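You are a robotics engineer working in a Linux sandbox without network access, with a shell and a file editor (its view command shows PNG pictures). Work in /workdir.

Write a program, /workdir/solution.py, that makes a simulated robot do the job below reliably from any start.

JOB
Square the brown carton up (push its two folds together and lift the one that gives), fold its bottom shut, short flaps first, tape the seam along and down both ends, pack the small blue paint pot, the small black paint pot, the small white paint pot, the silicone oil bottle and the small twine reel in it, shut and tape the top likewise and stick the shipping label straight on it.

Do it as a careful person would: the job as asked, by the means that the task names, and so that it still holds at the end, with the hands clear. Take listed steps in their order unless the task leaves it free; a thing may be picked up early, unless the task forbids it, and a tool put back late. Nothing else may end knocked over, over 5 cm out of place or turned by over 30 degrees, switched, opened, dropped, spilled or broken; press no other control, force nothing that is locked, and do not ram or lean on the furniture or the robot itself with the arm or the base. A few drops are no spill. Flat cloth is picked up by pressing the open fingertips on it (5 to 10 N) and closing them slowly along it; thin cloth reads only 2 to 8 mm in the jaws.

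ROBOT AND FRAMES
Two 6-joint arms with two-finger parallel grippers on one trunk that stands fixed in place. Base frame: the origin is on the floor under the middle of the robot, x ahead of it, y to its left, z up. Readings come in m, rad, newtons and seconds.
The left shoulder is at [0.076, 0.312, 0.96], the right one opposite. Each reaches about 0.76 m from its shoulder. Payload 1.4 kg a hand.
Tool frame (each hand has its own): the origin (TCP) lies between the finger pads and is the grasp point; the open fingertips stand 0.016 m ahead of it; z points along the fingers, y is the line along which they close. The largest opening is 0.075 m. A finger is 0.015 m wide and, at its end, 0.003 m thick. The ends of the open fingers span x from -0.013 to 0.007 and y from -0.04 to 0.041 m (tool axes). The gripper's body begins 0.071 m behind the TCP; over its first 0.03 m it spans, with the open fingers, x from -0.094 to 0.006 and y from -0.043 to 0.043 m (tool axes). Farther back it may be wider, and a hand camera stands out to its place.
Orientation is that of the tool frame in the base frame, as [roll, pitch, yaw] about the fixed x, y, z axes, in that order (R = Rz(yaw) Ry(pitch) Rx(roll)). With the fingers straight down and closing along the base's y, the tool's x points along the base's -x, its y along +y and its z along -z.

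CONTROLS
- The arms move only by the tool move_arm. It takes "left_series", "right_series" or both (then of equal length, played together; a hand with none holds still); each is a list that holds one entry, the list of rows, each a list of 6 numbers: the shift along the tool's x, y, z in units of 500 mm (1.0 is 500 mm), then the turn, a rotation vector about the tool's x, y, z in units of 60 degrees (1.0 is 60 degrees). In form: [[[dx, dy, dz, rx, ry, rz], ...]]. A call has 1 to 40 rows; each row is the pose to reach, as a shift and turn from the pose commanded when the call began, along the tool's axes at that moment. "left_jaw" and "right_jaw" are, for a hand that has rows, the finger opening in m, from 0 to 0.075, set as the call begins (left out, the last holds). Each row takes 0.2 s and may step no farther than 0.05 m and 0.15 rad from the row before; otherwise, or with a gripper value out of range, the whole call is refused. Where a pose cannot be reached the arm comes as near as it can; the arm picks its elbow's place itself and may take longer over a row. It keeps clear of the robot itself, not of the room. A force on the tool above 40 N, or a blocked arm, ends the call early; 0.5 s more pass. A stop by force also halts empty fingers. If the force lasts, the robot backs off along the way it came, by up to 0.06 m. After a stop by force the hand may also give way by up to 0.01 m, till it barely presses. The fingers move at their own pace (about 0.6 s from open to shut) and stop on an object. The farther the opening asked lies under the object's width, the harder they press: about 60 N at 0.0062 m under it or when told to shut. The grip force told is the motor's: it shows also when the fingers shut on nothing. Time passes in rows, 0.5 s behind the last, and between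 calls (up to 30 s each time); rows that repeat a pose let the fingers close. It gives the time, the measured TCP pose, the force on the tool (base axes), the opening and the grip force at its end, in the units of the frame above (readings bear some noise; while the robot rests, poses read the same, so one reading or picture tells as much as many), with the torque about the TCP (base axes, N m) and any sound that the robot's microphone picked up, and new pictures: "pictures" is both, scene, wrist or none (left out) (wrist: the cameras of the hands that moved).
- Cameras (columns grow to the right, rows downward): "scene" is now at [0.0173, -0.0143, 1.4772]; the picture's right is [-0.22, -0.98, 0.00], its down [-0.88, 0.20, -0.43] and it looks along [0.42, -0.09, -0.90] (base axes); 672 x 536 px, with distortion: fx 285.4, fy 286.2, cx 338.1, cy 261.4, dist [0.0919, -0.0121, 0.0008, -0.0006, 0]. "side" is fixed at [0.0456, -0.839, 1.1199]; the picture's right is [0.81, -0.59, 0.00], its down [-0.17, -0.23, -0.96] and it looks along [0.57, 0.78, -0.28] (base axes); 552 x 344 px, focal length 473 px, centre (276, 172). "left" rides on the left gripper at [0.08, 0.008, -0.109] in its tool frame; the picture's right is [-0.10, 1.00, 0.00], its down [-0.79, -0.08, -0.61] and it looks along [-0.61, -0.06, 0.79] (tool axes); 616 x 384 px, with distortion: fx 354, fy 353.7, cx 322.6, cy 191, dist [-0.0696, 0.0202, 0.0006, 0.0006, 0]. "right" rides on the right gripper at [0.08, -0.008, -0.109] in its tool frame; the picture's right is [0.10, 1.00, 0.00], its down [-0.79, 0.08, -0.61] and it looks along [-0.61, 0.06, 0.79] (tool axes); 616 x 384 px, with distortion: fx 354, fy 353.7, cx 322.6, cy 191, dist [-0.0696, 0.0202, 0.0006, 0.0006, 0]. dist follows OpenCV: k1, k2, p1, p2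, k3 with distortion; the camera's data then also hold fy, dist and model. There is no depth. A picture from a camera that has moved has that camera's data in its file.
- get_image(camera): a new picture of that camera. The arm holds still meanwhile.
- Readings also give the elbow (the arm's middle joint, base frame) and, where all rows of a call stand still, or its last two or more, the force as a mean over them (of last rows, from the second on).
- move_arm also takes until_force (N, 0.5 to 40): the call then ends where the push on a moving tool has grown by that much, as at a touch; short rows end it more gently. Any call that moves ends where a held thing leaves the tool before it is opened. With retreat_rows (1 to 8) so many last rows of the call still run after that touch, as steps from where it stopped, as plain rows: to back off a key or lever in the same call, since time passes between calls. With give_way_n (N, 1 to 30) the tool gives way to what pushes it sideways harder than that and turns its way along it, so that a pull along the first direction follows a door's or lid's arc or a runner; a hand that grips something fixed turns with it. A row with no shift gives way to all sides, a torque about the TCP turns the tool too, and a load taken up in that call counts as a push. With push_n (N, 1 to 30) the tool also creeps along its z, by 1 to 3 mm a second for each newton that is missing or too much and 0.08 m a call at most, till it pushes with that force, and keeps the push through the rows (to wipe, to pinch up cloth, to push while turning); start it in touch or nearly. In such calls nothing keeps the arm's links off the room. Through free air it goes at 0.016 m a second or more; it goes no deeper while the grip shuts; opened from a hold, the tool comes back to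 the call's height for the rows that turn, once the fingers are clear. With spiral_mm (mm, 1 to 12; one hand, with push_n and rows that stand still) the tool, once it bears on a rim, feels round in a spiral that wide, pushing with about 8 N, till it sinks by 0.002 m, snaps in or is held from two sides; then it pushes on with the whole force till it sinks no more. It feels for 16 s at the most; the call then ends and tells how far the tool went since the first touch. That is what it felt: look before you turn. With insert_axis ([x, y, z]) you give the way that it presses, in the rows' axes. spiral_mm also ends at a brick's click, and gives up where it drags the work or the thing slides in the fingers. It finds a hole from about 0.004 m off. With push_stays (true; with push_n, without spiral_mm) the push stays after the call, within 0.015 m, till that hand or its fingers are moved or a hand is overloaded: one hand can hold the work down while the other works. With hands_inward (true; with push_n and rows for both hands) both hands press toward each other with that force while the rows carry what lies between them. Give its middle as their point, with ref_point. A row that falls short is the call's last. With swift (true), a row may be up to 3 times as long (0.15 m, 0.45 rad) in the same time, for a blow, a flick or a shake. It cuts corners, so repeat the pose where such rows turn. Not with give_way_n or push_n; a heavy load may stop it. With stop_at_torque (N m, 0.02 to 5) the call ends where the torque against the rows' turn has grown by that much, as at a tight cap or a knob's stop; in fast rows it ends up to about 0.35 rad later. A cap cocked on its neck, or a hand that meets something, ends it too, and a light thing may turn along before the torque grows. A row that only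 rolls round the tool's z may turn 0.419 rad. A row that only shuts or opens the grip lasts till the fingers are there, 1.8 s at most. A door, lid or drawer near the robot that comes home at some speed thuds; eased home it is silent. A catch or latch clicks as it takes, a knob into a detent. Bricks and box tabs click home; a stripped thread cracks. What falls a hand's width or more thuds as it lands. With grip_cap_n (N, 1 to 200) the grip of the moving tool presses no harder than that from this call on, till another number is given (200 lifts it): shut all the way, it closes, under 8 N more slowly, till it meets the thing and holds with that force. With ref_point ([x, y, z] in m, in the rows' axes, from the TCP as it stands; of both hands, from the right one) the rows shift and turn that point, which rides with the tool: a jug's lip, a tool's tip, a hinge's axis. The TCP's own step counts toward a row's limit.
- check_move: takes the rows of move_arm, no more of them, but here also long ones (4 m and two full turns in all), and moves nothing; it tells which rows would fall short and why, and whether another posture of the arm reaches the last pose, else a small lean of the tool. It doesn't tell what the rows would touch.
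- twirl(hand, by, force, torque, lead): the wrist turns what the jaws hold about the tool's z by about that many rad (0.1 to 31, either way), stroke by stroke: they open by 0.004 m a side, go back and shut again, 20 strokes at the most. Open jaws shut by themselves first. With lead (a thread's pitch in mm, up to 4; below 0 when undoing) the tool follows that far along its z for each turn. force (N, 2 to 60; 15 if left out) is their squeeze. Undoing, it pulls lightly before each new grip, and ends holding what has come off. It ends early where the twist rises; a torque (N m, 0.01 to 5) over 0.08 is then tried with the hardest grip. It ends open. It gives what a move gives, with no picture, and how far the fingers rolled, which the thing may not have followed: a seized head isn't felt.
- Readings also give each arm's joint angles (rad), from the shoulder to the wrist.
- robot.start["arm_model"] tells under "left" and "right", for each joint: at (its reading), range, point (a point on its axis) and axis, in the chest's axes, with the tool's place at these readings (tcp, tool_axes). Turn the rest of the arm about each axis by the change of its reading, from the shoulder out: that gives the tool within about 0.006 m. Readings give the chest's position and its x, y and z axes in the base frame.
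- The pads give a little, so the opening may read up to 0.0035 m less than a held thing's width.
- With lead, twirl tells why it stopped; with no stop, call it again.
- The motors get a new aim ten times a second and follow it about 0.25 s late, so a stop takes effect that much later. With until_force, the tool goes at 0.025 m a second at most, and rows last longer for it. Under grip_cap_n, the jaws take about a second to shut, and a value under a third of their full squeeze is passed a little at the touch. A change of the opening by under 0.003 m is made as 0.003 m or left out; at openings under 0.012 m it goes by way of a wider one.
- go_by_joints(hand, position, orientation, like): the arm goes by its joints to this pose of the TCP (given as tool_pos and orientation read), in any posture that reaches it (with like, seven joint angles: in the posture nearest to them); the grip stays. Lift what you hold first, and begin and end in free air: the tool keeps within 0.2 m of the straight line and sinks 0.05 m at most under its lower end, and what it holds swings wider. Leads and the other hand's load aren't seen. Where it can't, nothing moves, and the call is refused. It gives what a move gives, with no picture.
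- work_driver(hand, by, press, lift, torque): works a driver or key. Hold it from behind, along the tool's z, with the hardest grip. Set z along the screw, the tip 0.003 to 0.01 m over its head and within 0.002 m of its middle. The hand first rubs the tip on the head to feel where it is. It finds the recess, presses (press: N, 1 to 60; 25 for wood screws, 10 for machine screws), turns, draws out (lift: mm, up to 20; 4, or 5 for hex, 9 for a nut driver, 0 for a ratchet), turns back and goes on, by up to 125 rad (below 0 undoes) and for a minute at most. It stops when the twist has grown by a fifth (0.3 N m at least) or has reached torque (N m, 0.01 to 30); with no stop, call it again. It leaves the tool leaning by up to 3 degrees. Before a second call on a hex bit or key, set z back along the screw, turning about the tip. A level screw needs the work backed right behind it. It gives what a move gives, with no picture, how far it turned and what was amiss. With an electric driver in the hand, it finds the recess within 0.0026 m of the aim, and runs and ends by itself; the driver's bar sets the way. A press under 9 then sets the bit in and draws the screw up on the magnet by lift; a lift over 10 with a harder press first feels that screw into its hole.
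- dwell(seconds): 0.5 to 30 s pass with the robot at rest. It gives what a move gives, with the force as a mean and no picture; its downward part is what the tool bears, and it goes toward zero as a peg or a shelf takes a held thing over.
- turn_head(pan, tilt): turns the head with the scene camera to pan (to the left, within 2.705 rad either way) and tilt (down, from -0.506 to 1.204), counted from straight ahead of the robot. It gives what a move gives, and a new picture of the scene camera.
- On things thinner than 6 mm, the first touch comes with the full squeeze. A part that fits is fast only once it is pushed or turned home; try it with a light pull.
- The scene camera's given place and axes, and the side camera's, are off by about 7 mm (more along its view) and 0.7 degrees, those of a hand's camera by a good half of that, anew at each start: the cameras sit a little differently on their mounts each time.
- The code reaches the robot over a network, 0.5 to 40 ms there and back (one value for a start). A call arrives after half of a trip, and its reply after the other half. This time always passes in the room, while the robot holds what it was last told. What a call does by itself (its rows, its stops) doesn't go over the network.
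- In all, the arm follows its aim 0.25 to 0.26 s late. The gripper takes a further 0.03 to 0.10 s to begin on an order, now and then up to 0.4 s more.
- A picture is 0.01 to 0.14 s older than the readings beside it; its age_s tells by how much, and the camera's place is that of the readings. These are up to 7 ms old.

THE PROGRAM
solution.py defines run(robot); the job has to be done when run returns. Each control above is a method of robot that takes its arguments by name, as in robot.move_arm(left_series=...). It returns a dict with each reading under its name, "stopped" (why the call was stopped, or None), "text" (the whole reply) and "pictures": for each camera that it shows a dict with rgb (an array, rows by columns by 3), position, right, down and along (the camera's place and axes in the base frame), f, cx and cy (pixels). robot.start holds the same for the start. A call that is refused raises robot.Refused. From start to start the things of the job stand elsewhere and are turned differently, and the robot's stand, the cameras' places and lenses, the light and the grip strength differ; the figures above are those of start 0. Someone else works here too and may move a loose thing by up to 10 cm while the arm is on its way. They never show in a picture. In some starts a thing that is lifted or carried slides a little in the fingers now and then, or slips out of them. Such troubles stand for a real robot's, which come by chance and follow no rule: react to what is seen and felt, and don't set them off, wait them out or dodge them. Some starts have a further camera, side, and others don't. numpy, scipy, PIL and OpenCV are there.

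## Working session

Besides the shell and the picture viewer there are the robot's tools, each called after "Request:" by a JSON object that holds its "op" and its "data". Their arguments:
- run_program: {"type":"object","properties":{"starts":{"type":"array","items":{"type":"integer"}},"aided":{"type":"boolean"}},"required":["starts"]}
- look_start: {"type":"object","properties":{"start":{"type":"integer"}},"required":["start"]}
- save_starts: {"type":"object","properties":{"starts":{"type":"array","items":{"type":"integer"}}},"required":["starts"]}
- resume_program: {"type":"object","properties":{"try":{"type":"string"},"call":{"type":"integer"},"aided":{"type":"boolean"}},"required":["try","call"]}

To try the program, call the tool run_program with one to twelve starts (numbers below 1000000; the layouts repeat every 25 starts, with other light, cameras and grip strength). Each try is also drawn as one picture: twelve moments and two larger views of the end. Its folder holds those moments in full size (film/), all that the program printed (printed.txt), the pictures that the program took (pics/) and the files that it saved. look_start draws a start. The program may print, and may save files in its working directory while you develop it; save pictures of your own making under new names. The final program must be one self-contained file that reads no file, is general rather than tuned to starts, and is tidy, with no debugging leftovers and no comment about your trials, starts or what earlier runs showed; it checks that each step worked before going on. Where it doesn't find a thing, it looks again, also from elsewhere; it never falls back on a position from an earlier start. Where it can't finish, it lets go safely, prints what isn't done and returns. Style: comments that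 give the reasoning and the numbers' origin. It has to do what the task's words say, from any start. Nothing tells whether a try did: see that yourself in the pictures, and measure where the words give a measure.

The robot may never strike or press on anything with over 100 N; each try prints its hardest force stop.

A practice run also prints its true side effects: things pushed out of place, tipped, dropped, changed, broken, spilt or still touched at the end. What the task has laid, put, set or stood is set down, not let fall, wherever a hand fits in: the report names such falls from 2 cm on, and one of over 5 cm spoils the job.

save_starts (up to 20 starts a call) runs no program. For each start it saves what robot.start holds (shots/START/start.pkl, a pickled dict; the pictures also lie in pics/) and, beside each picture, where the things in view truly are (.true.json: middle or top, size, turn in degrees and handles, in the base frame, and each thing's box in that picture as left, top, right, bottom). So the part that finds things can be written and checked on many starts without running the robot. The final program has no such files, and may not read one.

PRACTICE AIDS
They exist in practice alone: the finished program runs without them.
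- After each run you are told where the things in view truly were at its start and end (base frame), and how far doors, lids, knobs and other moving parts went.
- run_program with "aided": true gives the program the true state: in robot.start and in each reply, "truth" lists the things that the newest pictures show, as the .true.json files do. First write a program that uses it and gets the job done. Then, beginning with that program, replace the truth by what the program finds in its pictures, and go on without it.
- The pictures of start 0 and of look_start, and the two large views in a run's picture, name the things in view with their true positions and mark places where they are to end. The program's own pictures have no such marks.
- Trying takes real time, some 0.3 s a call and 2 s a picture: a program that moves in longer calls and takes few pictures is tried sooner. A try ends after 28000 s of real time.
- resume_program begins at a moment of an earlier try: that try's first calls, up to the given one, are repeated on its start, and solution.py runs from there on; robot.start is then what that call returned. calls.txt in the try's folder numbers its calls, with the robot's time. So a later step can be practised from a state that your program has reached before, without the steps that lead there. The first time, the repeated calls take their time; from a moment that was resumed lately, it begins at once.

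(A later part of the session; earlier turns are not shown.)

```bash
cd /workdir && grep -n "def take_gun" -A75 solution.py; grep -n "def examine" -A75 solution.py; grep -n "def locate_item" -A45 solution.py
```

```text
1550:    def take_gun(self, grip, free=None, force=FULL_GRIP):
1551-        arm = self.right
1552-
1553-        def locate(near):
1554-            self.gun = self.track('tape gun', gun, self.gun, range(-30, 31, 10), hand=near and arm, free=free).pose
1555-            return self.gun
1556-
1557-        def above(z):
1558-            # However the fingers lean, the handle stays midway between them as they come down.
1559-            across = (self.gun @ grip)[:3, 1]
1560-            return moved(self.gun @ grip, z * unit(UP - across * across[2]))
1561-
1562-        self.approach(locate, lambda: arm.travel(above(0.07), self.clutter(), jaw=0.06))
1563-        pose = above(0)
1564-        arm.lead([above(z) for z in (0.045, 0.025, 0.01, 0, 0)], step=0.012)
1565-        if not HANDLE[0] < arm.grip(0, force) < HANDLE[1]:
1566-            raise Trouble("the fingers missed the gun's handle")
1567-        self.hold_gun(grip)
1568-        arm.go(moved(pose, UP * 0.02), moved(pose, UP * 0.1), step=0.02)
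1569-        self.feel_gun()
1570-
1571-    def hold_gun(self, grip):
1572-        self.grip = grip
1573-        self.right.load = Load(np.c_[app(inv(grip), GUN_BALLS[:, :3]), GUN_BALLS[:, 3]], GUN_WEIGHT,
1574-                               app(inv(grip), GUN_MIDDLE))
1575-
1576-    def feel_gun(self):
1577-        if self.right.opening < HANDLE[0]:
1578-            raise Trouble('the gun has slipped out of the fingers')
1579-
1580-    def see_gun_in_hand(self):
1581-        """Correct the grip by how the held gun is seen; it can slide and turn between the pads.
1582-
1583-        The head sees the arm's own error too. Returns a grip that makes up for that, for use near here.
1584-        """
1585-        pictures = [self.eye.scene(), self.eye.take('right')]
1586-        tool, (head, hand) = self.right.pose, [picture.pose for picture in pictures]
1587-        shifts = cuboid(*[np.arange(-0.012, 0.013, 0.003)] * 2, [0])
1588-
1589-        def held(grip):
1590-            return gun(tool @ inv(grip))
1591-
1592-        def fitted(grip):
1593-            pictures[0].pose = head
1594-            shift = pictures[0].best_shift(held(grip), shifts)[0]
1595-            pictures[0].pose = moved(head, -shift)
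1596-            # The pads' normal is the tool's y, so it slides along x and z and turns about y.
1597-            x, _, share = fit(pictures, lambda x: held(grip @ twist(x[:6])),
1598-                              [0.008, 0.001, 0.004, 0.015, 0.06, 0.015, 0.004, 0.004, 0.004],
1599-                              (0.016, 0.01, 0.006, 0.004), lambda x: [moved(head, -shift - x[6:]), hand])
1600-            return share, grip @ twist(x[:6]), shift + x[6:]
1601-
1602-        # Its weight turns it by 2.5 degrees in the pads. Another angle has to fit clearly better.
1603-        best = max((self.grip @ frame(R=Ry(droop)) for droop in range(-24, 25, 4)),
1604-                   key=lambda grip: pictures[0].best_shift(held(grip), shifts)[1]
1605-                   + pictures[1].best_shift(held(grip), ZERO[None])[1])
1606-        usual, other = fitted(self.grip @ frame([0, 0, 0.002], Ry(2.5))), fitted(best)
1607-        share, grip, shift = other if other[0] > usual[0] + 0.06 else usual
1608-        if share < 0.4:
1609-            raise Trouble('the gun is not as expected in the hand')
1610-        self.hold_gun(grip)
1611-        return grip @ inv(moved(tool, shift)) @ tool
1612-
1613-    def put_gun(self, place):
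1614-        arm, pose = self.right, place @ self.grip
1615-        arm.travel(moved(pose, UP * 0.09), self.clutter())
1616-        self.feel_gun()
1617-        arm.lead([moved(pose, UP * 0.04), moved(pose, UP * 0.012)])
1618-        # With the weight no longer allowed for, the soft arm lets the gun down on the bench.
1619-        arm.load, self.grip, self.gun = Load(), None, place
1620-        arm.go(pose, step=0.01)
1621-        arm.grip(0.06)
1622-        clear = pose @ frame([0, 0, -0.04])
1623-        arm.go(clear, moved(clear, UP * 0.05))
1624-
1625-    def rest_for_gun(self):
1416:    def examine(self, item):
1417-        """Search for an item that has been moved or has fallen, and look at it from a second side."""
1418-        others = [app(self.feeder, FEEDER), self.carton.box().corners()]
1419-        others += [points for other, pose in self.items.items() if other is not item for points, _ in other.bare(pose)]
1420-        self.park()
1421-        last, floor = self.items[item], cuboid((self.edge - 0.2, self.edge), (-0.8, 0.8), [TABLE])
1422-        found = self.look_round(
1423-            item.name, lambda each: search_item(each.without([*others, floor]), item, item.under(last)))
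1424-        self.items[item] = found.pose
1425-        foot = ground(found.pictures[0], *item.under(found.pose)[:2])[0]
1426-        middle = foot[:3, 3] + UP * item.width / 2
1427-
1428-        def view(arm):
1429-            # At this place, in tool axes, the camera sees all of it, just clear of the fingertips.
1430-            poses = [touching(middle, aim(arm.heading(middle), tilt, roll), [-0.01, 0, 0.1])
1431-                     for tilt in (0, 15, 30, 45) for roll in range(-135, 181, 45)]
1432-            # The more its line of sight differs from the head's, the better.
1433-            return arm.choose(poses, lambda pose: [pose], self.clutter(), 0.075, cost=lambda pose: 0.2 * unit(
1434-                middle - app(pose, HAND_CAMERA.mean(0))) @ unit(middle - HEAD_PLACE))
1435-
1436-        arm = max(self.rig.arms, key=lambda arm: view(arm)[1])
1437-        arm.travel(view(arm)[0], self.clutter(), 0.075)
1438-        seen = attitude_of([found.pictures[0], self.eye.take(arm.name).without(others)], item, foot)
1439-        if item.stands(seen.pose) and item.stands(found.pose):
1440-            seen = max(seen, found, key=lambda each: each.share)
1441-        if seen.share < 0.45:
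1442-            self.items[item] = last
1443-            raise Trouble(f'the {item.name} is not to be made out')
1444-        self.note_item(item, seen)
1445-        self.park(arm)
1446-
1447-    def look_at_end(self):
1448-        """A picture of the standing carton's right end and top, from the right hand's camera."""
1449-        arm, carton = self.right, self.carton
1450-        # The camera sees this place, in tool axes, from 0.3 m and just clear of the fingertips.
1451-        in_view = np.array([-0.05, 0, 0.16])
1452-        poses = [touching(carton.point(0, -HALF_LENGTH, -0.03), carton.aim(heading, tilt), in_view)
1453-                 for heading in (80, 70, 60, 50) for tilt in (38, 30, 22)]
1454-        arm.travel(arm.choose(poses, lambda pose: [pose], self.clutter())[0], self.clutter(), 0.075)
1455-        picture = self.eye.take('right')
1456-        self.park(arm)
1457-        return picture
1458-
1459-    def tape_on_end(self, picture):
1460-        """Places (x, z from the bench) in a 4 mm grid on the right end wall that show tape."""
1461-        grid = cuboid(np.arange(-0.1, 0.1, 0.004), [-HALF_LENGTH - CARD / 2],
1462-                      np.arange(0, self.carton.rim - 0.004, 0.004))
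1463-        taped = grid[picture.at(picture.layer('tape'), picture.project(app(self.carton.pose, grid))) > 0.5]
1464-        return taped[:, ::2]
1465-
1466-    def see_flaps(self):
1467-        """From above, a half-raised long flap hides in the carton's outline; from the end it shows."""
1468-        carton = self.carton
1469-        self.locate_carton()
1470-        pictures = [self.eye.scene(), self.look_at_end()]
1471-
1472-        def agreement(side, angle):
1473-            # Of angles that the pictures cannot tell apart, the one that was expected wins.
1474-            return sum((picture.layer('card') - 0.5)[carton.outline(picture, side, angle) & ~picture.hidden].sum()
1475-                       for picture in pictures) - abs(angle - carton.flaps[side])
1476-
1477-        for side in 2 * carton.in_view():
1478-            carton.flaps[side] = max([carton.flaps[side], *range(0, 91, 6)], key=lambda angle: agreement(side, angle))
1479-
1480-    def see_which_way_up(self):
1481-        """With its bottom taped it has one outline whichever way up it is; the tape on its end tells."""
1482-        if self.carton is None:
1483-            self.carton = Standing(self.lying @ frame([-FLAP / 2, 0, 0]), UPRIGHT, 90.0)
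1484-        self.carton = Standing(self.carton.pose, BOTTOM_UP, 90.0)
1485-        self.carton.flaps = SHUT.copy()
1486-        self.park()
1487-        pose = self.find('carton', self.carton.model, self.carton.pose, (0.15, 0.15), range(-75, 91, 15),
1488-                         [90, *SHUT], [3] * 5).pose
1489-        self.carton.pose = pose
1490-        taped = self.tape_on_end(self.look_at_end())
1491-        if len(taped) < 30:
1404:    def locate_item(self, item, hand=None, picture=None):
1405-        """Measure an item where it stood, with a hand's camera if one is given, or else examine it."""
1406-        near, pose = self.eye.take(hand.name) if hand else picture or self.eye.scene(), self.items[item]
1407-        seen = measure([near], item.model, pose)
1408-        if hand and not seen.clear:
1409-            seen = search(near, item.model, pose, (0.03, 0.03))
1410-        seen = despite_glare(item, seen)
1411-        if item.stands(pose) and seen.sure and (seen.share > 0.65 or hand and apart(seen.pose, pose) < 0.008):
1412-            self.note_item(item, seen)
1413-        else:
1414-            self.examine(item)
1415-
1416-    def examine(self, item):
1417-        """Search for an item that has been moved or has fallen, and look at it from a second side."""
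1418-        others = [app(self.feeder, FEEDER), self.carton.box().corners()]
1419-        others += [points for other, pose in self.items.items() if other is not item for points, _ in other.bare(pose)]
1420-        self.park()
1421-        last, floor = self.items[item], cuboid((self.edge - 0.2, self.edge), (-0.8, 0.8), [TABLE])
1422-        found = self.look_round(
1423-            item.name, lambda each: search_item(each.without([*others, floor]), item, item.under(last)))
1424-        self.items[item] = found.pose
1425-        foot = ground(found.pictures[0], *item.under(found.pose)[:2])[0]
1426-        middle = foot[:3, 3] + UP * item.width / 2
1427-
1428-        def view(arm):
1429-            # At this place, in tool axes, the camera sees all of it, just clear of the fingertips.
1430-            poses = [touching(middle, aim(arm.heading(middle), tilt, roll), [-0.01, 0, 0.1])
1431-                     for tilt in (0, 15, 30, 45) for roll in range(-135, 181, 45)]
1432-            # The more its line of sight differs from the head's, the better.
1433-            return arm.choose(poses, lambda pose: [pose], self.clutter(), 0.075, cost=lambda pose: 0.2 * unit(
1434-                middle - app(pose, HAND_CAMERA.mean(0))) @ unit(middle - HEAD_PLACE))
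1435-
1436-        arm = max(self.rig.arms, key=lambda arm: view(arm)[1])
1437-        arm.travel(view(arm)[0], self.clutter(), 0.075)
1438-        seen = attitude_of([found.pictures[0], self.eye.take(arm.name).without(others)], item, foot)
1439-        if item.stands(seen.pose) and item.stands(found.pose):
1440-            seen = max(seen, found, key=lambda each: each.share)
1441-        if seen.share < 0.45:
1442-            self.items[item] = last
1443-            raise Trouble(f'the {item.name} is not to be made out')
1444-        self.note_item(item, seen)
1445-        self.park(arm)
1446-
1447-    def look_at_end(self):
1448-        """A picture of the standing carton's right end and top, from the right hand's camera."""
1449-        arm, carton = self.right, self.carton
```

Request:
{"op": "run_program", "data": {"starts": [204,205,206,207,208,209,210,211,212,213,214,215]}}

```text
start 204: the program ran to its end; ended at 1681 s after 1014 calls; force stops 0; side effects: none; picture: runs/147_start204/film.png
truly, at the start (base frame, m): brown carton middle [0.463, -0.193, 0.742], turned -63.0 degrees; small blue paint pot middle [0.445, 0.183, 0.776], turned -81.0 degrees; brown carton inside top [0.423, -0.214, 0.821], turned -63.0 degrees; small black paint pot middle [0.468, 0.108, 0.776], turned -73.0 degrees; small white paint pot middle [0.492, 0.034, 0.776], turned -65.0 degrees; silicone oil bottle middle [0.379, 0.127, 0.783], turned -73.0 degrees; small twine reel middle [0.405, 0.041, 0.772], turned 107.0 degrees; shipping label middle [0.613, 0.08, 0.815], turned -84.0 degrees; brown carton left bottom flap middle [0.373, -0.209, 0.748], turned to 0.0 degrees (shut 90.0, open 0.0); brown carton front bottom flap middle [0.383,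 -0.235, 0.742], turned to 0.0 degrees (shut 90.0, open 0.0); brown carton left wall middle [0.45, -0.169, 0.748], turned to 2.0 degrees (shut 90.0, open 0.0); brown carton left top flap middle [0.526, -0.129, 0.748], turned to 0.0 degrees (shut 90.0, open 0.0); brown carton front top flap middle [0.543, -0.152, 0.742], turned to 0.0 degrees (shut 90.0, open 0.0); order board middle [0.428, 0.096, 0.743], turned -73.0 degrees; brown carton back bottom flap middle [0.454, -0.372, 0.751], turned to 0.0 degrees (shut 90.0, open 0.0); brown carton back wall middle [0.534, -0.331, 0.751], turned to 178.0 degrees (shut 90.0, open 0.0)
truly, at the end (base frame, m): brown carton middle [0.552, -0.205, 0.792], turned -88.0 degrees; small blue paint pot middle [0.432, -0.137, 0.777], turned 86.0 degrees; brown carton inside top [0.473, -0.208, 0.748], turned -88.0 degrees; small black paint pot middle [0.515, -0.129, 0.777], turned 48.0 degrees; small white paint pot middle [0.428, -0.209, 0.773], turned 50.0 degrees; silicone oil bottle middle [0.485, -0.162, 0.784], turned 34.0 degrees; small twine reel middle [0.508, -0.206, 0.769], turned -99.0 degrees; shipping label middle [0.456, -0.215, 0.845], turned -176.0 degrees
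truly, parts that move: brown carton left bottom flap turns from 90 (shut) to 0 (open) degrees: 0 at the start, 0 to 169 on the way, 89.7 at the end; brown carton front bottom flap turns from 90 (shut) to 0 (open) degrees: 0 at the start, -5.1 to 90.6 on the way, 90 at the end; brown carton left wall turns from 90 (shut) to 0 (open) degrees: 2 at the start, 2 to 94.3 on the way, 88.5 at the end; brown carton left top flap turns from 90 (shut) to 0 (open) degrees: 0 at the start, 0 to 103.1 on the way, 89.8 at the end; brown carton front top flap turns from 90 (shut) to 0 (open) degrees: 0 at the start, -4.9 to 90.7 on the way, 90.1 at the end; brown carton back bottom flap turns from 90 (shut) to 0 (open) degrees: 0 at the start, -31 to 90.6 on the way, 90 at the end; brown carton back wall turns from 90 (shut) to 0 (open) degrees: 178 at the start, 45 to 178 on the way, 91.5 at the end; brown carton back top flap turns from 90 (shut) to 0 (open) degrees: 0 at the start, -7.3 to 90.3 on the way, 90.1 at the end
The job is done.

start 205: the program ran to its end; ended at 1694 s after 1010 calls; force stops 0; side effects: none; picture: runs/147_start205/film.png
truly, at the start (base frame, m): brown carton middle [0.443, -0.266, 0.742], turned -87.0 degrees; small blue paint pot middle [0.355, 0.064, 0.776], turned 73.0 degrees; brown carton inside top [0.398, -0.268, 0.821], turned -87.0 degrees; small black paint pot middle [0.368, 0.141, 0.776], turned 81.0 degrees; small white paint pot middle [0.381, 0.218, 0.776], turned 89.0 degrees; silicone oil bottle middle [0.44, 0.084, 0.783], turned 81.0 degrees; small twine reel middle [0.454, 0.173, 0.772], turned -99.0 degrees; shipping label middle [0.616, 0.057, 0.815], turned -97.0 degrees; brown carton left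 bottom flap middle [0.355, -0.243, 0.748], turned to 0.0 degrees (shut 90.0, open 0.0); brown carton front bottom flap middle [0.353, -0.271, 0.742], turned to 0.0 degrees (shut 90.0, open 0.0); brown carton left wall middle [0.441, -0.238, 0.748], turned to 2.0 degrees (shut 90.0, open 0.0); brown carton left top flap middle [0.527, -0.233, 0.748], turned to 0.0 degrees (shut 90.0, open 0.0); brown carton front top flap middle [0.533, -0.261, 0.742], turned to 0.0 degrees (shut 90.0, open 0.0); brown carton back bottom flap middle [0.362, -0.426, 0.751], turned to 0.0 degrees (shut 90.0, open 0.0); order board middle [0.409, 0.134, 0.743], turned 81.0 degrees; brown carton back wall middle [0.452, -0.421, 0.751], turned to 178.0 degrees (shut 90.0, open 0.0)
truly, at the end (base frame, m): small blue paint pot middle [0.435, -0.146, 0.777], turned -133.0 degrees; brown carton inside top [0.477, -0.221, 0.748], turned -90.0 degrees; small black paint pot middle [0.515, -0.147, 0.777], turned -169.0 degrees; small white paint pot middle [0.434, -0.222, 0.773], turned -153.0 degrees; silicone oil bottle middle [0.49, -0.179, 0.784], turned -172.0 degrees; small twine reel middle [0.506, -0.222, 0.769], turned -3.0 degrees; shipping label middle [0.458, -0.236, 0.845], turned 179.0 degrees
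truly, parts that move: brown carton left bottom flap turns from 90 (shut) to 0 (open) degrees: 0 at the start, 0 to 170.2 on the way, 89.7 at the end; brown carton front bottom flap turns from 90 (shut) to 0 (open) degrees: 0 at the start, -8.8 to 90.5 on the way, 90 at the end; brown carton left wall turns from 90 (shut) to 0 (open) degrees: 2 at the start, 2 to 96.3 on the way, 87.5 at the end; brown carton left top flap turns from 90 (shut) to 0 (open) degrees: 0 at the start, -0.7 to 102.7 on the way, 89.9 at the end; brown carton front top flap turns from 90 (shut) to 0 (open) degrees: 0 at the start, -4.5 to 90.5 on the way, 90.2 at the end; brown carton back bottom flap turns from 90 (shut) to 0 (open) degrees: 0 at the start, -28 to 90.6 on the way, 90 at the end; brown carton back wall turns from 90 (shut) to 0 (open) degrees: 178 at the start, 45 to 178 on the way, 92.5 at the end; brown carton back top flap turns from 90 (shut) to 0 (open) degrees: 0 at the start, -14.4 to 90.3 on the way, 90.2 at the end
The job is done.

start 206: the program ran to its end; ended at 1747 s after 1038 calls; force stops 0; side effects: none; picture: runs/147_start206/film.png
truly, at the start (base frame, m): brown carton middle [0.406, -0.089, 0.742], turned -84.0 degrees; small blue paint pot middle [0.435, 0.258, 0.776], turned -99.0 degrees; brown carton inside top [0.362, -0.094, 0.821], turned -84.0 degrees; small black paint pot middle [0.433, 0.18, 0.776], turned -91.0 degrees; small white paint pot middle [0.431, 0.102, 0.776], turned -83.0 degrees; silicone oil bottle middle [0.354, 0.227, 0.783], turned -91.0 degrees; small twine reel middle [0.352, 0.137, 0.772], turned 89.0 degrees; shipping label middle [0.549, 0.126, 0.815], turned -98.0 degrees; brown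 carton left bottom flap middle [0.317, -0.071, 0.748], turned to 0.0 degrees (shut 90.0, open 0.0); brown carton front bottom flap middle [0.316, -0.099, 0.742], turned to 0.0 degrees (shut 90.0, open 0.0); brown carton left wall middle [0.403, -0.061, 0.748], turned to 2.0 degrees (shut 90.0, open 0.0); order board middle [0.391, 0.181, 0.743], turned -91.0 degrees; brown carton back bottom flap middle [0.334, -0.253, 0.751], turned to 0.0 degrees (shut 90.0, open 0.0); brown carton left top flap middle [0.488, -0.052, 0.748], turned to 0.0 degrees (shut 90.0, open 0.0); brown carton front top flap middle [0.495, -0.079, 0.742], turned to 0.0 degrees (shut 90.0, open 0.0); brown carton back wall middle [0.423, -0.243, 0.751], turned to 178.0 degrees (shut 90.0, open 0.0)
truly, at the end (base frame, m): small blue paint pot middle [0.405, -0.146, 0.777], turned 1.0 degrees; brown carton inside top [0.445, -0.223, 0.748], turned -91.0 degrees; small black paint pot middle [0.49, -0.145, 0.777], turned 15.0 degrees; small white paint pot middle [0.41, -0.22, 0.773], turned 41.0 degrees; silicone oil bottle middle [0.46, -0.18, 0.784], turned -1.0 degrees; small twine reel middle [0.484, -0.219, 0.769], turned -170.0 degrees; shipping label middle [0.421, -0.24, 0.845], turned 178.0 degrees
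truly, parts that move: brown carton left bottom flap turns from 90 (shut) to 0 (open) degrees: 0 at the start, 0 to 169.1 on the way, 89.7 at the end; brown carton front bottom flap turns from 90 (shut) to 0 (open) degrees: 0 at the start, -10.4 to 90.4 on the way, 90 at the end; brown carton left wall turns from 90 (shut) to 0 (open) degrees: 2 at the start, 2 to 95.8 on the way, 89 at the end; brown carton back bottom flap turns from 90 (shut) to 0 (open) degrees: 0 at the start, -24.2 to 90.4 on the way, 90 at the end; brown carton left top flap turns from 90 (shut) to 0 (open) degrees: 0 at the start, 0 to 101.7 on the way, 89.9 at the end; brown carton front top flap turns from 90 (shut) to 0 (open) degrees: 0 at the start, -4.7 to 90.8 on the way, 90.1 at the end; brown carton back wall turns from 90 (shut) to 0 (open) degrees: 178 at the start, 45 to 178 on the way, 91 at the end; brown carton right bottom flap turns from 90 (shut) to 0 (open) degrees: -0 at the start, -0 to 168.3 on the way, 89.7 at the end
The job is done.

start 207: the program ran to its end; ended at 1496 s after 821 calls; force stops 0; side effects: none; picture: runs/147_start207/film.png
truly, at the start (base frame, m): brown carton middle [0.468, -0.215, 0.742], turned -77.0 degrees; small blue paint pot middle [0.349, 0.062, 0.776], turned 68.0 degrees; brown carton inside top [0.425, -0.226, 0.821], turned -77.0 degrees; small black paint pot middle [0.367, 0.138, 0.776], turned 76.0 degrees; small white paint pot middle [0.386, 0.214, 0.776], turned 84.0 degrees; silicone oil bottle middle [0.434, 0.075, 0.783], turned 76.0 degrees; small twine reel middle [0.456, 0.163, 0.772], turned -104.0 degrees; shipping label middle [0.608, 0.004, 0.815], turned -94.0 degrees; brown carton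 left bottom flap middle [0.378, -0.208, 0.748], turned to 0.0 degrees (shut 90.0, open 0.0); brown carton front bottom flap middle [0.381, -0.236, 0.742], turned to 0.0 degrees (shut 90.0, open 0.0); brown carton left wall middle [0.462, -0.189, 0.748], turned to 2.0 degrees (shut 90.0, open 0.0); brown carton back bottom flap middle [0.416, -0.387, 0.751], turned to 0.0 degrees (shut 90.0, open 0.0); brown carton left top flap middle [0.546, -0.169, 0.748], turned to 0.0 degrees (shut 90.0, open 0.0); brown carton front top flap middle [0.556, -0.195, 0.742], turned to 0.0 degrees (shut 90.0, open 0.0); brown carton back wall middle [0.504, -0.366, 0.751], turned to 178.0 degrees (shut 90.0, open 0.0); brown carton right bottom flap middle [0.426, -0.413, 0.744], turned to -0.0 degrees (shut 90.0, open 0.0)
truly, at the end (base frame, m): brown carton middle [0.532, -0.195, 0.869], turned 94.0 degrees; small blue paint pot middle [0.349, 0.062, 0.776], turned 68.0 degrees; brown carton inside top [0.453, -0.2, 0.914], turned 94.0 degrees; small black paint pot middle [0.367, 0.138, 0.776], turned 76.0 degrees; small white paint pot middle [0.386, 0.214, 0.776], turned 84.0 degrees; silicone oil bottle middle [0.434, 0.075, 0.783], turned 76.0 degrees; small twine reel middle [0.456, 0.163, 0.772], turned -104.0 degrees; shipping label middle [0.608, 0.004, 0.815], turned -94.0 degrees
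truly, parts that move: brown carton left bottom flap turns from 90 (shut) to 0 (open) degrees: 0 at the start, 0 to 170.9 on the way, 96.6 at the end; brown carton front bottom flap turns from 90 (shut) to 0 (open) degrees: 0 at the start, -7.5 to 90.7 on the way, 90.6 at the end; brown carton left wall turns from 90 (shut) to 0 (open) degrees: 2 at the start, 2 to 97.4 on the way, 89.1 at the end; brown carton back bottom flap turns from 90 (shut) to 0 (open) degrees: 0 at the start, -33 to 90.9 on the way, 90.7 at the end; brown carton left top flap turns from 90 (shut) to 0 (open) degrees: 0 at the start, 0 to 1.3 on the way, 0.7 at the end; brown carton front top flap turns from 90 (shut) to 0 (open) degrees: 0 at the start, -0.4 to 1.9 on the way, -0.4 at the end; brown carton back wall turns from 90 (shut) to 0 (open) degrees: 178 at the start, 45 to 178 on the way, 90.9 at the end; brown carton right bottom flap turns from 90 (shut) to 0 (open) degrees: -0 at the start, -0.6 to 172 on the way, 99.5 at the end
Could not tape the first half of the bottom seam: the tape does not run down the end.
Could not tape the first half of the bottom seam: a move ended early: stopped in row 26 (right hand): the held thing left the tool; the commanded pose is now the measured one.
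Could not tape the first half of the bottom seam: the fingers missed the gun's handle.
Could not tape the second half of the bottom seam: the tape does not run down the end.
Could not tape the second half of the bottom seam: a move ended early: stopped in row 23 (right hand): the held thing left the tool; the commanded pose is now the measured one.
Could not tape the second half of the bottom seam: the fingers missed the gun's handle.
Could not tape the second half of the bottom seam: the fingers missed the gun's handle.
Could not tape the second half of the bottom seam: the fingers missed the gun's handle.
Could not tape the second half of the bottom seam: a move ended early: stopped in row 9 (right hand): the held thing left the tool; the commanded pose is now the measured one.
Not done: tape the second half of the bottom seam; turn the carton over; pack the blue paint pot; pack the black paint pot; pack the white paint pot; pack the oil bottle; pack the twine reel; fold the top flaps; tape the first half of the top seam; turn the carton round for the rest of the top seam; tape the second half of the top seam; stick the label on; get the label straight.

start 208: the program ran to its end; ended at 1682 s after 999 calls; force stops 0; side effects: none; picture: runs/147_start208/film.png
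truly, at the start (base frame, m): brown carton middle [0.448, -0.087, 0.742], turned -90.0 degrees; small blue paint pot middle [0.452, 0.085, 0.776], turned 171.0 degrees; brown carton inside top [0.403, -0.087, 0.821], turned -90.0 degrees; small black paint pot middle [0.374, 0.086, 0.776], turned 179.0 degrees; small white paint pot middle [0.296, 0.087, 0.776], turned -173.0 degrees; silicone oil bottle middle [0.42, 0.166, 0.783], turned 179.0 degrees; small twine reel middle [0.33, 0.167, 0.772], turned -1.0 degrees; shipping label middle [0.569, 0.162, 0.815], turned -105.0 degrees; order board middle [0.375, 0.128, 0.743], turned 179.0 degrees; brown carton front bottom flap middle [0.357, -0.086, 0.742], turned to 0.0 degrees (shut 90.0, open 0.0); brown carton left bottom flap middle [0.361, -0.059, 0.748], turned to 0.0 degrees (shut 90.0, open 0.0); brown carton back bottom flap middle [0.357, -0.241, 0.751], turned to 0.0 degrees (shut 90.0, open 0.0); brown carton right bottom flap middle [0.361, -0.269, 0.744], turned to -0.0 degrees (shut 90.0, open 0.0); brown carton left wall middle [0.448, -0.059, 0.748], turned to 2.0 degrees (shut 90.0, open 0.0); brown carton back wall middle [0.447, -0.241, 0.751], turned to 178.0 degrees (shut 90.0, open 0.0); brown carton right wall middle [0.447, -0.269, 0.744], turned to 2.0 degrees (shut 90.0, open 0.0)
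truly, at the end (base frame, m): brown carton middle [0.536, -0.216, 0.792], turned -84.0 degrees; small blue paint pot middle [0.411, -0.147, 0.777], turned -62.0 degrees; brown carton inside top [0.457, -0.223, 0.748], turned -84.0 degrees; small black paint pot middle [0.482, -0.139, 0.777], turned -67.0 degrees; small white paint pot middle [0.411, -0.222, 0.773], turned -8.0 degrees; silicone oil bottle middle [0.465, -0.178, 0.784], turned -75.0 degrees; small twine reel middle [0.487, -0.216, 0.769], turned 108.0 degrees; shipping label middle [0.437, -0.229, 0.845], turned -175.0 degrees
truly, parts that move: brown carton front bottom flap turns from 90 (shut) to 0 (open) degrees: 0 at the start, -7.8 to 90.8 on the way, 90 at the end; brown carton left bottom flap turns from 90 (shut) to 0 (open) degrees: 0 at the start, 0 to 171.1 on the way, 89.7 at the end; brown carton back bottom flap turns from 90 (shut) to 0 (open) degrees: 0 at the start, -22.2 to 90.8 on the way, 90 at the end; brown carton right bottom flap turns from 90 (shut) to 0 (open) degrees: -0 at the start, -0 to 172 on the way, 94 at the end; brown carton left wall turns from 90 (shut) to 0 (open) degrees: 2 at the start, 2 to 96.4 on the way, 90.1 at the end; brown carton back wall turns from 90 (shut) to 0 (open) degrees: 178 at the start, 45 to 178 on the way, 89.9 at the end; brown carton right wall turns from 90 (shut) to 0 (open) degrees: 2 at the start, 2 to 135 on the way, 90.1 at the end; brown carton left top flap turns from 90 (shut) to 0 (open) degrees: 0 at the start, -0.1 to 101.9 on the way, 90 at the end
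The job is done.

start 209: the program ran to its end; ended at 1735 s after 1040 calls; force stops 0; side effects: none; picture: runs/147_start209/film.png
truly, at the start (base frame, m): brown carton middle [0.49, -0.247, 0.742], turned -97.0 degrees; small blue paint pot middle [0.492, 0.118, 0.776], turned -97.0 degrees; brown carton inside top [0.446, -0.242, 0.821], turned -97.0 degrees; small black paint pot middle [0.493, 0.04, 0.776], turned -89.0 degrees; small white paint pot middle [0.495, -0.038, 0.776], turned -81.0 degrees; silicone oil bottle middle [0.412, 0.083, 0.783], turned -89.0 degrees; small twine reel middle [0.414, -0.007, 0.772], turned 91.0 degrees; shipping label middle [0.604, -0.026, 0.815], turned -94.0 degrees; brown carton left bottom flap middle [0.409, -0.209, 0.748], turned to 0.0 degrees (shut 90.0, open 0.0); brown carton front bottom flap middle [0.401, -0.236, 0.742], turned to 0.0 degrees (shut 90.0, open 0.0); brown carton back bottom flap middle [0.381, -0.389, 0.751], turned to 0.0 degrees (shut 90.0, open 0.0); brown carton left wall middle [0.494, -0.22, 0.748], turned to 2.0 degrees (shut 90.0, open 0.0); brown carton right bottom flap middle [0.381, -0.417, 0.744], turned to -0.0 degrees (shut 90.0, open 0.0); brown carton back wall middle [0.47, -0.401, 0.751], turned to 178.0 degrees (shut 90.0, open 0.0); brown carton right wall middle [0.467, -0.429, 0.744], turned to 2.0 degrees (shut 90.0, open 0.0); brown carton left top flap middle [0.579, -0.231, 0.748], turned to 0.0 degrees (shut 90.0, open 0.0)
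truly, at the end (base frame, m): brown carton middle [0.524, -0.23, 0.792], turned -93.0 degrees; small blue paint pot middle [0.403, -0.149, 0.777], turned 10.0 degrees; brown carton inside top [0.445, -0.227, 0.748], turned -93.0 degrees; small black paint pot middle [0.488, -0.152, 0.777], turned 28.0 degrees; small white paint pot middle [0.398, -0.226, 0.773], turned 63.0 degrees; silicone oil bottle middle [0.461, -0.185, 0.784], turned 26.0 degrees; small twine reel middle [0.485, -0.229, 0.769], turned -104.0 degrees; shipping label middle [0.423, -0.231, 0.845], turned 178.0 degrees
truly, parts that move: brown carton left bottom flap turns from 90 (shut) to 0 (open) degrees: 0 at the start, 0 to 170 on the way, 89.7 at the end; brown carton front bottom flap turns from 90 (shut) to 0 (open) degrees: 0 at the start, -8.9 to 90.5 on the way, 90 at the end; brown carton back bottom flap turns from 90 (shut) to 0 (open) degrees: 0 at the start, -33.7 to 90.6 on the way, 90 at the end; brown carton left wall turns from 90 (shut) to 0 (open) degrees: 2 at the start, 2 to 95.5 on the way, 87.8 at the end; brown carton right bottom flap turns from 90 (shut) to 0 (open) degrees: -0 at the start, -0 to 170.5 on the way, 94.5 at the end; brown carton back wall turns from 90 (shut) to 0 (open) degrees: 178 at the start, 45 to 178 on the way, 92.2 at the end; brown carton right wall turns from 90 (shut) to 0 (open) degrees: 2 at the start, 2 to 135 on the way, 87.8 at the end; brown carton left top flap turns from 90 (shut) to 0 (open) degrees: 0 at the start, 0 to 102.7 on the way, 90 at the end
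The job is done.

start 210: the program ran to its end; ended at 1879 s after 1108 calls; force stops 0; side effects: none; picture: runs/147_start210/film.png
truly, at the start (base frame, m): brown carton middle [0.441, -0.098, 0.742], turned -95.0 degrees; small blue paint pot middle [0.412, 0.273, 0.776], turned -98.0 degrees; brown carton inside top [0.397, -0.095, 0.821], turned -95.0 degrees; small black paint pot middle [0.412, 0.195, 0.776], turned -90.0 degrees; small white paint pot middle [0.412, 0.117, 0.776], turned -82.0 degrees; silicone oil bottle middle [0.332, 0.24, 0.783], turned -90.0 degrees; small twine reel middle [0.332, 0.15, 0.772], turned 90.0 degrees; shipping label middle [0.539, 0.19, 0.815], turned -90.0 degrees; brown carton left bottom flap middle [0.358, -0.064, 0.748], turned to 0.0 degrees (shut 90.0, open 0.0); brown carton front bottom flap middle [0.351, -0.091, 0.742], turned to 0.0 degrees (shut 90.0, open 0.0); order board middle [0.37, 0.195, 0.743], turned -90.0 degrees; brown carton left wall middle [0.444, -0.071, 0.748], turned to 2.0 degrees (shut 90.0, open 0.0); brown carton back bottom flap middle [0.339, -0.245, 0.751], turned to 0.0 degrees (shut 90.0, open 0.0); label feeder middle [0.565, 0.19, 0.777], turned -90.0 degrees; brown carton back wall middle [0.429, -0.253, 0.751], turned to 178.0 degrees (shut 90.0, open 0.0); brown carton left top flap middle [0.529, -0.078, 0.748], turned to 0.0 degrees (shut 90.0, open 0.0)
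truly, at the end (base frame, m): brown carton middle [0.517, -0.233, 0.792], turned -93.0 degrees; small blue paint pot middle [0.402, -0.146, 0.777], turned -109.0 degrees; brown carton inside top [0.438, -0.229, 0.748], turned -93.0 degrees; small black paint pot middle [0.476, -0.15, 0.777], turned 54.0 degrees; small white paint pot middle [0.399, -0.223, 0.773], turned 35.0 degrees; silicone oil bottle middle [0.453, -0.183, 0.784], turned -5.0 degrees; small twine reel middle [0.479, -0.225, 0.769], turned -165.0 degrees; shipping label middle [0.413, -0.229, 0.845], turned 173.0 degrees
truly, parts that move: brown carton left bottom flap turns from 90 (shut) to 0 (open) degrees: 0 at the start, 0 to 168.5 on the way, 89.7 at the end; brown carton front bottom flap turns from 90 (shut) to 0 (open) degrees: 0 at the start, -9.7 to 90.6 on the way, 90 at the end; brown carton left wall turns from 90 (shut) to 0 (open) degrees: 2 at the start, 2 to 92.8 on the way, 88.7 at the end; brown carton back bottom flap turns from 90 (shut) to 0 (open) degrees: 0 at the start, -23.4 to 90.5 on the way, 90 at the end; brown carton back wall turns from 90 (shut) to 0 (open) degrees: 178 at the start, 45 to 178 on the way, 91.3 at the end; brown carton left top flap turns from 90 (shut) to 0 (open) degrees: 0 at the start, -0.1 to 99.3 on the way, 89.9 at the end; brown carton front top flap turns from 90 (shut) to 0 (open) degrees: 0 at the start, -3.5 to 90.3 on the way, 90.1 at the end; brown carton back top flap turns from 90 (shut) to 0 (open) degrees: 0 at the start, -14.3 to 90.3 on the way, 90.2 at the end
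Could not make room: a move ended early: stopped in row 8 (right hand): the held thing left the tool; the commanded pose is now the measured one.
Could not pack the blue paint pot: a move ended early: stopped in row 6 (right hand): the held thing left the tool; the commanded pose is now the measured one.
The job is done.

start 211: the program ran to its end; ended at 1671 s after 997 calls; force stops 0; side effects: none; picture: runs/147_start211/film.png
truly, at the start (base frame, m): brown carton middle [0.435, -0.218, 0.742], turned -90.0 degrees; small blue paint pot middle [0.353, 0.063, 0.776], turned -8.0 degrees; brown carton inside top [0.391, -0.218, 0.821], turned -90.0 degrees; small black paint pot middle [0.431, 0.063, 0.776], turned 0.0 degrees; small white paint pot middle [0.509, 0.063, 0.776], turned 8.0 degrees; silicone oil bottle middle [0.386, -0.017, 0.783], turned 0.0 degrees; small twine reel middle [0.476, -0.017, 0.772], turned -180.0 degrees; shipping label middle [0.606, 0.055, 0.815], turned -96.0 degrees; brown carton left bottom flap middle [0.349, -0.191, 0.748], turned to 0.0 degrees (shut 90.0, open 0.0); brown carton front bottom flap middle [0.345, -0.218, 0.742], turned to 0.0 degrees (shut 90.0, open 0.0); brown carton left wall middle [0.435, -0.19, 0.748], turned to 2.0 degrees (shut 90.0, open 0.0); brown carton back bottom flap middle [0.346, -0.373, 0.751], turned to 0.0 degrees (shut 90.0, open 0.0); brown carton left top flap middle [0.521, -0.19, 0.748], turned to 0.0 degrees (shut 90.0, open 0.0); brown carton back wall middle [0.436, -0.373, 0.751], turned to 178.0 degrees (shut 90.0, open 0.0); brown carton front top flap middle [0.525, -0.217, 0.742], turned to 0.0 degrees (shut 90.0, open 0.0); brown carton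 right bottom flap middle [0.35, -0.401, 0.744], turned to -0.0 degrees (shut 90.0, open 0.0)
truly, at the end (base frame, m): brown carton middle [0.515, -0.227, 0.792], turned -93.0 degrees; small blue paint pot middle [0.394, -0.149, 0.777], turned 122.0 degrees; brown carton inside top [0.436, -0.222, 0.748], turned -93.0 degrees; small black paint pot middle [0.485, -0.161, 0.777], turned 143.0 degrees; small white paint pot middle [0.402, -0.22, 0.773], turned 127.0 degrees; silicone oil bottle middle [0.451, -0.186, 0.784], turned 133.0 degrees; small twine reel middle [0.477, -0.228, 0.769], turned -47.0 degrees; shipping label middle [0.415, -0.219, 0.845], turned 175.0 degrees
truly, parts that move: brown carton left bottom flap turns from 90 (shut) to 0 (open) degrees: 0 at the start, 0 to 170.9 on the way, 89.7 at the end; brown carton front bottom flap turns from 90 (shut) to 0 (open) degrees: 0 at the start, -9.9 to 90.5 on the way, 90 at the end; brown carton left wall turns from 90 (shut) to 0 (open) degrees: 2 at the start, 2 to 94.4 on the way, 87.5 at the end; brown carton back bottom flap turns from 90 (shut) to 0 (open) degrees: 0 at the start, -28.8 to 90.5 on the way, 90 at the end; brown carton left top flap turns from 90 (shut) to 0 (open) degrees: 0 at the start, 0 to 98.2 on the way, 89.8 at the end; brown carton back wall turns from 90 (shut) to 0 (open) degrees: 178 at the start, 45 to 178 on the way, 92.5 at the end; brown carton front top flap turns from 90 (shut) to 0 (open) degrees: 0 at the start, -4.2 to 90.4 on the way, 90.1 at the end; brown carton right bottom flap turns from 90 (shut) to 0 (open) degrees: -0 at the start, -0.8 to 170.1 on the way, 92.7 at the end
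The job is done.

start 212: the program ran to its end; ended at 1646 s after 989 calls; force stops 0; side effects: none; picture: runs/147_start212/film.png
truly, at the start (base frame, m): brown carton middle [0.477, -0.166, 0.742], turned -103.0 degrees; small blue paint pot middle [0.506, 0.022, 0.776], turned 170.0 degrees; brown carton inside top [0.434, -0.156, 0.821], turned -103.0 degrees; small black paint pot middle [0.428, 0.025, 0.776], turned 178.0 degrees; small white paint pot middle [0.351, 0.028, 0.776], turned -174.0 degrees; silicone oil bottle middle [0.476, 0.104, 0.783], turned 178.0 degrees; small twine reel middle [0.386, 0.107, 0.772], turned -2.0 degrees; shipping label middle [0.612, 0.152, 0.815], turned -108.0 degrees; brown carton left bottom flap middle [0.399, -0.12, 0.748], turned to 0.0 degrees (shut 90.0, open 0.0); brown carton front bottom flap middle [0.389, -0.146, 0.742], turned to 0.0 degrees (shut 90.0, open 0.0); brown carton left wall middle [0.483, -0.139, 0.748], turned to 2.0 degrees (shut 90.0, open 0.0); brown carton back bottom flap middle [0.356, -0.297, 0.751], turned to 0.0 degrees (shut 90.0, open 0.0); brown carton right bottom flap middle [0.354, -0.325, 0.744], turned to -0.0 degrees (shut 90.0, open 0.0); brown carton back wall middle [0.444, -0.317, 0.751], turned to 178.0 degrees (shut 90.0, open 0.0); order board middle [0.43, 0.067, 0.743], turned 178.0 degrees; brown carton right wall middle [0.438, -0.344, 0.744], turned to 2.0 degrees (shut 90.0, open 0.0)
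truly, at the end (base frame, m): brown carton middle [0.543, -0.218, 0.792], turned -92.0 degrees; small blue paint pot middle [0.423, -0.138, 0.777], turned -75.0 degrees; brown carton inside top [0.464, -0.215, 0.748], turned -92.0 degrees; small black paint pot middle [0.499, -0.136, 0.777], turned -61.0 degrees; small white paint pot middle [0.417, -0.213, 0.773], turned 23.0 degrees; silicone oil bottle middle [0.475, -0.172, 0.784], turned -65.0 degrees; small twine reel middle [0.489, -0.212, 0.769], turned 131.0 degrees; shipping label middle [0.446, -0.222, 0.845], turned 176.0 degrees
truly, parts that move: brown carton left bottom flap turns from 90 (shut) to 0 (open) degrees: 0 at the start, 0 to 172 on the way, 89.7 at the end; brown carton front bottom flap turns from 90 (shut) to 0 (open) degrees: 0 at the start, -6 to 90.5 on the way, 90 at the end; brown carton left wall turns from 90 (shut) to 0 (open) degrees: 2 at the start, 2 to 135 on the way, 87.5 at the end; brown carton back bottom flap turns from 90 (shut) to 0 (open) degrees: 0 at the start, -30.8 to 90.5 on the way, 90 at the end; brown carton right bottom flap turns from 90 (shut) to 0 (open) degrees: -0 at the start, -0 to 171.7 on the way, 93.4 at the end; brown carton back wall turns from 90 (shut) to 0 (open) degrees: 178 at the start, 45 to 178 on the way, 92.5 at the end; brown carton right wall turns from 90 (shut) to 0 (open) degrees: 2 at the start, 2 to 135 on the way, 87.5 at the end; brown carton left top flap turns from 90 (shut) to 0 (open) degrees: 0 at the start, -0.1 to 102.9 on the way, 90 at the end
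The job is done.

start 213: the program ran to its end; ended at 861 s after 495 calls; force stops 0; side effects: none; picture: runs/147_start213/film.png
truly, at the start (base frame, m): brown carton middle [0.408, -0.153, 0.742], turned -74.0 degrees; small blue paint pot middle [0.433, 0.242, 0.776], turned -91.0 degrees; brown carton inside top [0.365, -0.165, 0.821], turned -74.0 degrees; small black paint pot middle [0.443, 0.165, 0.776], turned -83.0 degrees; small white paint pot middle [0.453, 0.087, 0.776], turned -75.0 degrees; silicone oil bottle middle [0.358, 0.199, 0.783], turned -83.0 degrees; small twine reel middle [0.37, 0.11, 0.772], turned 97.0 degrees; shipping label middle [0.566, 0.128, 0.815], turned -100.0 degrees; brown carton left bottom flap middle [0.318, -0.15, 0.748], turned to 0.0 degrees (shut 90.0, open 0.0); brown carton left wall middle [0.401, -0.126, 0.748], turned to 2.0 degrees (shut 90.0, open 0.0); brown carton front bottom flap middle [0.322, -0.177, 0.742], turned to 0.0 degrees (shut 90.0, open 0.0); order board middle [0.402, 0.159, 0.743], turned -83.0 degrees; brown carton left top flap middle [0.484, -0.103, 0.748], turned to 0.0 degrees (shut 90.0, open 0.0); brown carton front top flap middle [0.495, -0.128, 0.742], turned to 0.0 degrees (shut 90.0, open 0.0); brown carton back bottom flap middle [0.364, -0.326, 0.751], turned to 0.0 degrees (shut 90.0, open 0.0); brown carton back wall middle [0.451, -0.302, 0.751], turned to 178.0 degrees (shut 90.0, open 0.0)
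truly, at the end (base frame, m): brown carton middle [0.381, -0.217, 0.869], turned -90.0 degrees; small blue paint pot middle [0.433, 0.242, 0.776], turned -91.0 degrees; brown carton inside top [0.46, -0.217, 0.914], turned -90.0 degrees; small black paint pot middle [0.443, 0.165, 0.776], turned -83.0 degrees; small white paint pot middle [0.453, 0.087, 0.776], turned -75.0 degrees; silicone oil bottle middle [0.358, 0.199, 0.783], turned -83.0 degrees; small twine reel middle [0.37, 0.11, 0.772], turned 97.0 degrees; shipping label middle [0.566, 0.128, 0.815], turned -100.0 degrees
truly, parts that move: brown carton left bottom flap turns from 90 (shut) to 0 (open) degrees: 0 at the start, 0 to 172 on the way, 94.6 at the end; brown carton left wall turns from 90 (shut) to 0 (open) degrees: 2 at the start, 2 to 135 on the way, 87.5 at the end; brown carton front bottom flap turns from 90 (shut) to 0 (open) degrees: 0 at the start, -5.3 to 90.4 on the way, 53.3 at the end; brown carton left top flap turns from 90 (shut) to 0 (open) degrees: 0 at the start, 0 to 0 on the way, 0 at the end; brown carton front top flap turns from 90 (shut) to 0 (open) degrees: 0 at the start, -0.4 to 3.7 on the way, 1.1 at the end; brown carton back bottom flap turns from 90 (shut) to 0 (open) degrees: 0 at the start, -26.4 to 90.5 on the way, 53.4 at the end; brown carton back wall turns from 90 (shut) to 0 (open) degrees: 178 at the start, 45 to 178 on the way, 92.5 at the end; brown carton right bottom flap turns from 90 (shut) to 0 (open) degrees: -0 at the start, -0 to 172 on the way, 98.3 at the end
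Could not tape the first half of the bottom seam: a move ended early: stopped in row 27 (right hand): the held thing left the tool; the commanded pose is now the measured one.
Could not tape the first half of the bottom seam: the fingers missed the gun's handle.
Could not tape the first half of the bottom seam: the fingers missed the gun's handle.
Could not tape the first half of the bottom seam: the fingers missed the gun's handle.
Could not tape the first half of the bottom seam: the fingers missed the gun's handle.
Could not tape the first half of the bottom seam: the fingers missed the gun's handle.
Could not put the tape gun back: a move ended early: stopped in row 8 (right hand): the held thing left the tool; the commanded pose is now the measured one.
Not done: tape the first half of the bottom seam; turn the carton round for the rest of the bottom seam; tape the second half of the bottom seam; turn the carton over; pack the blue paint pot; pack the black paint pot; pack the white paint pot; pack the oil bottle; pack the twine reel; fold the top flaps; tape the first half of the top seam; turn the carton round for the rest of the top seam; tape the second half of the top seam; stick the label on; get the label straight.

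start 214: the program ran to its end; ended at 1562 s after 863 calls; force stops 0; side effects: none; picture: runs/147_start214/film.png
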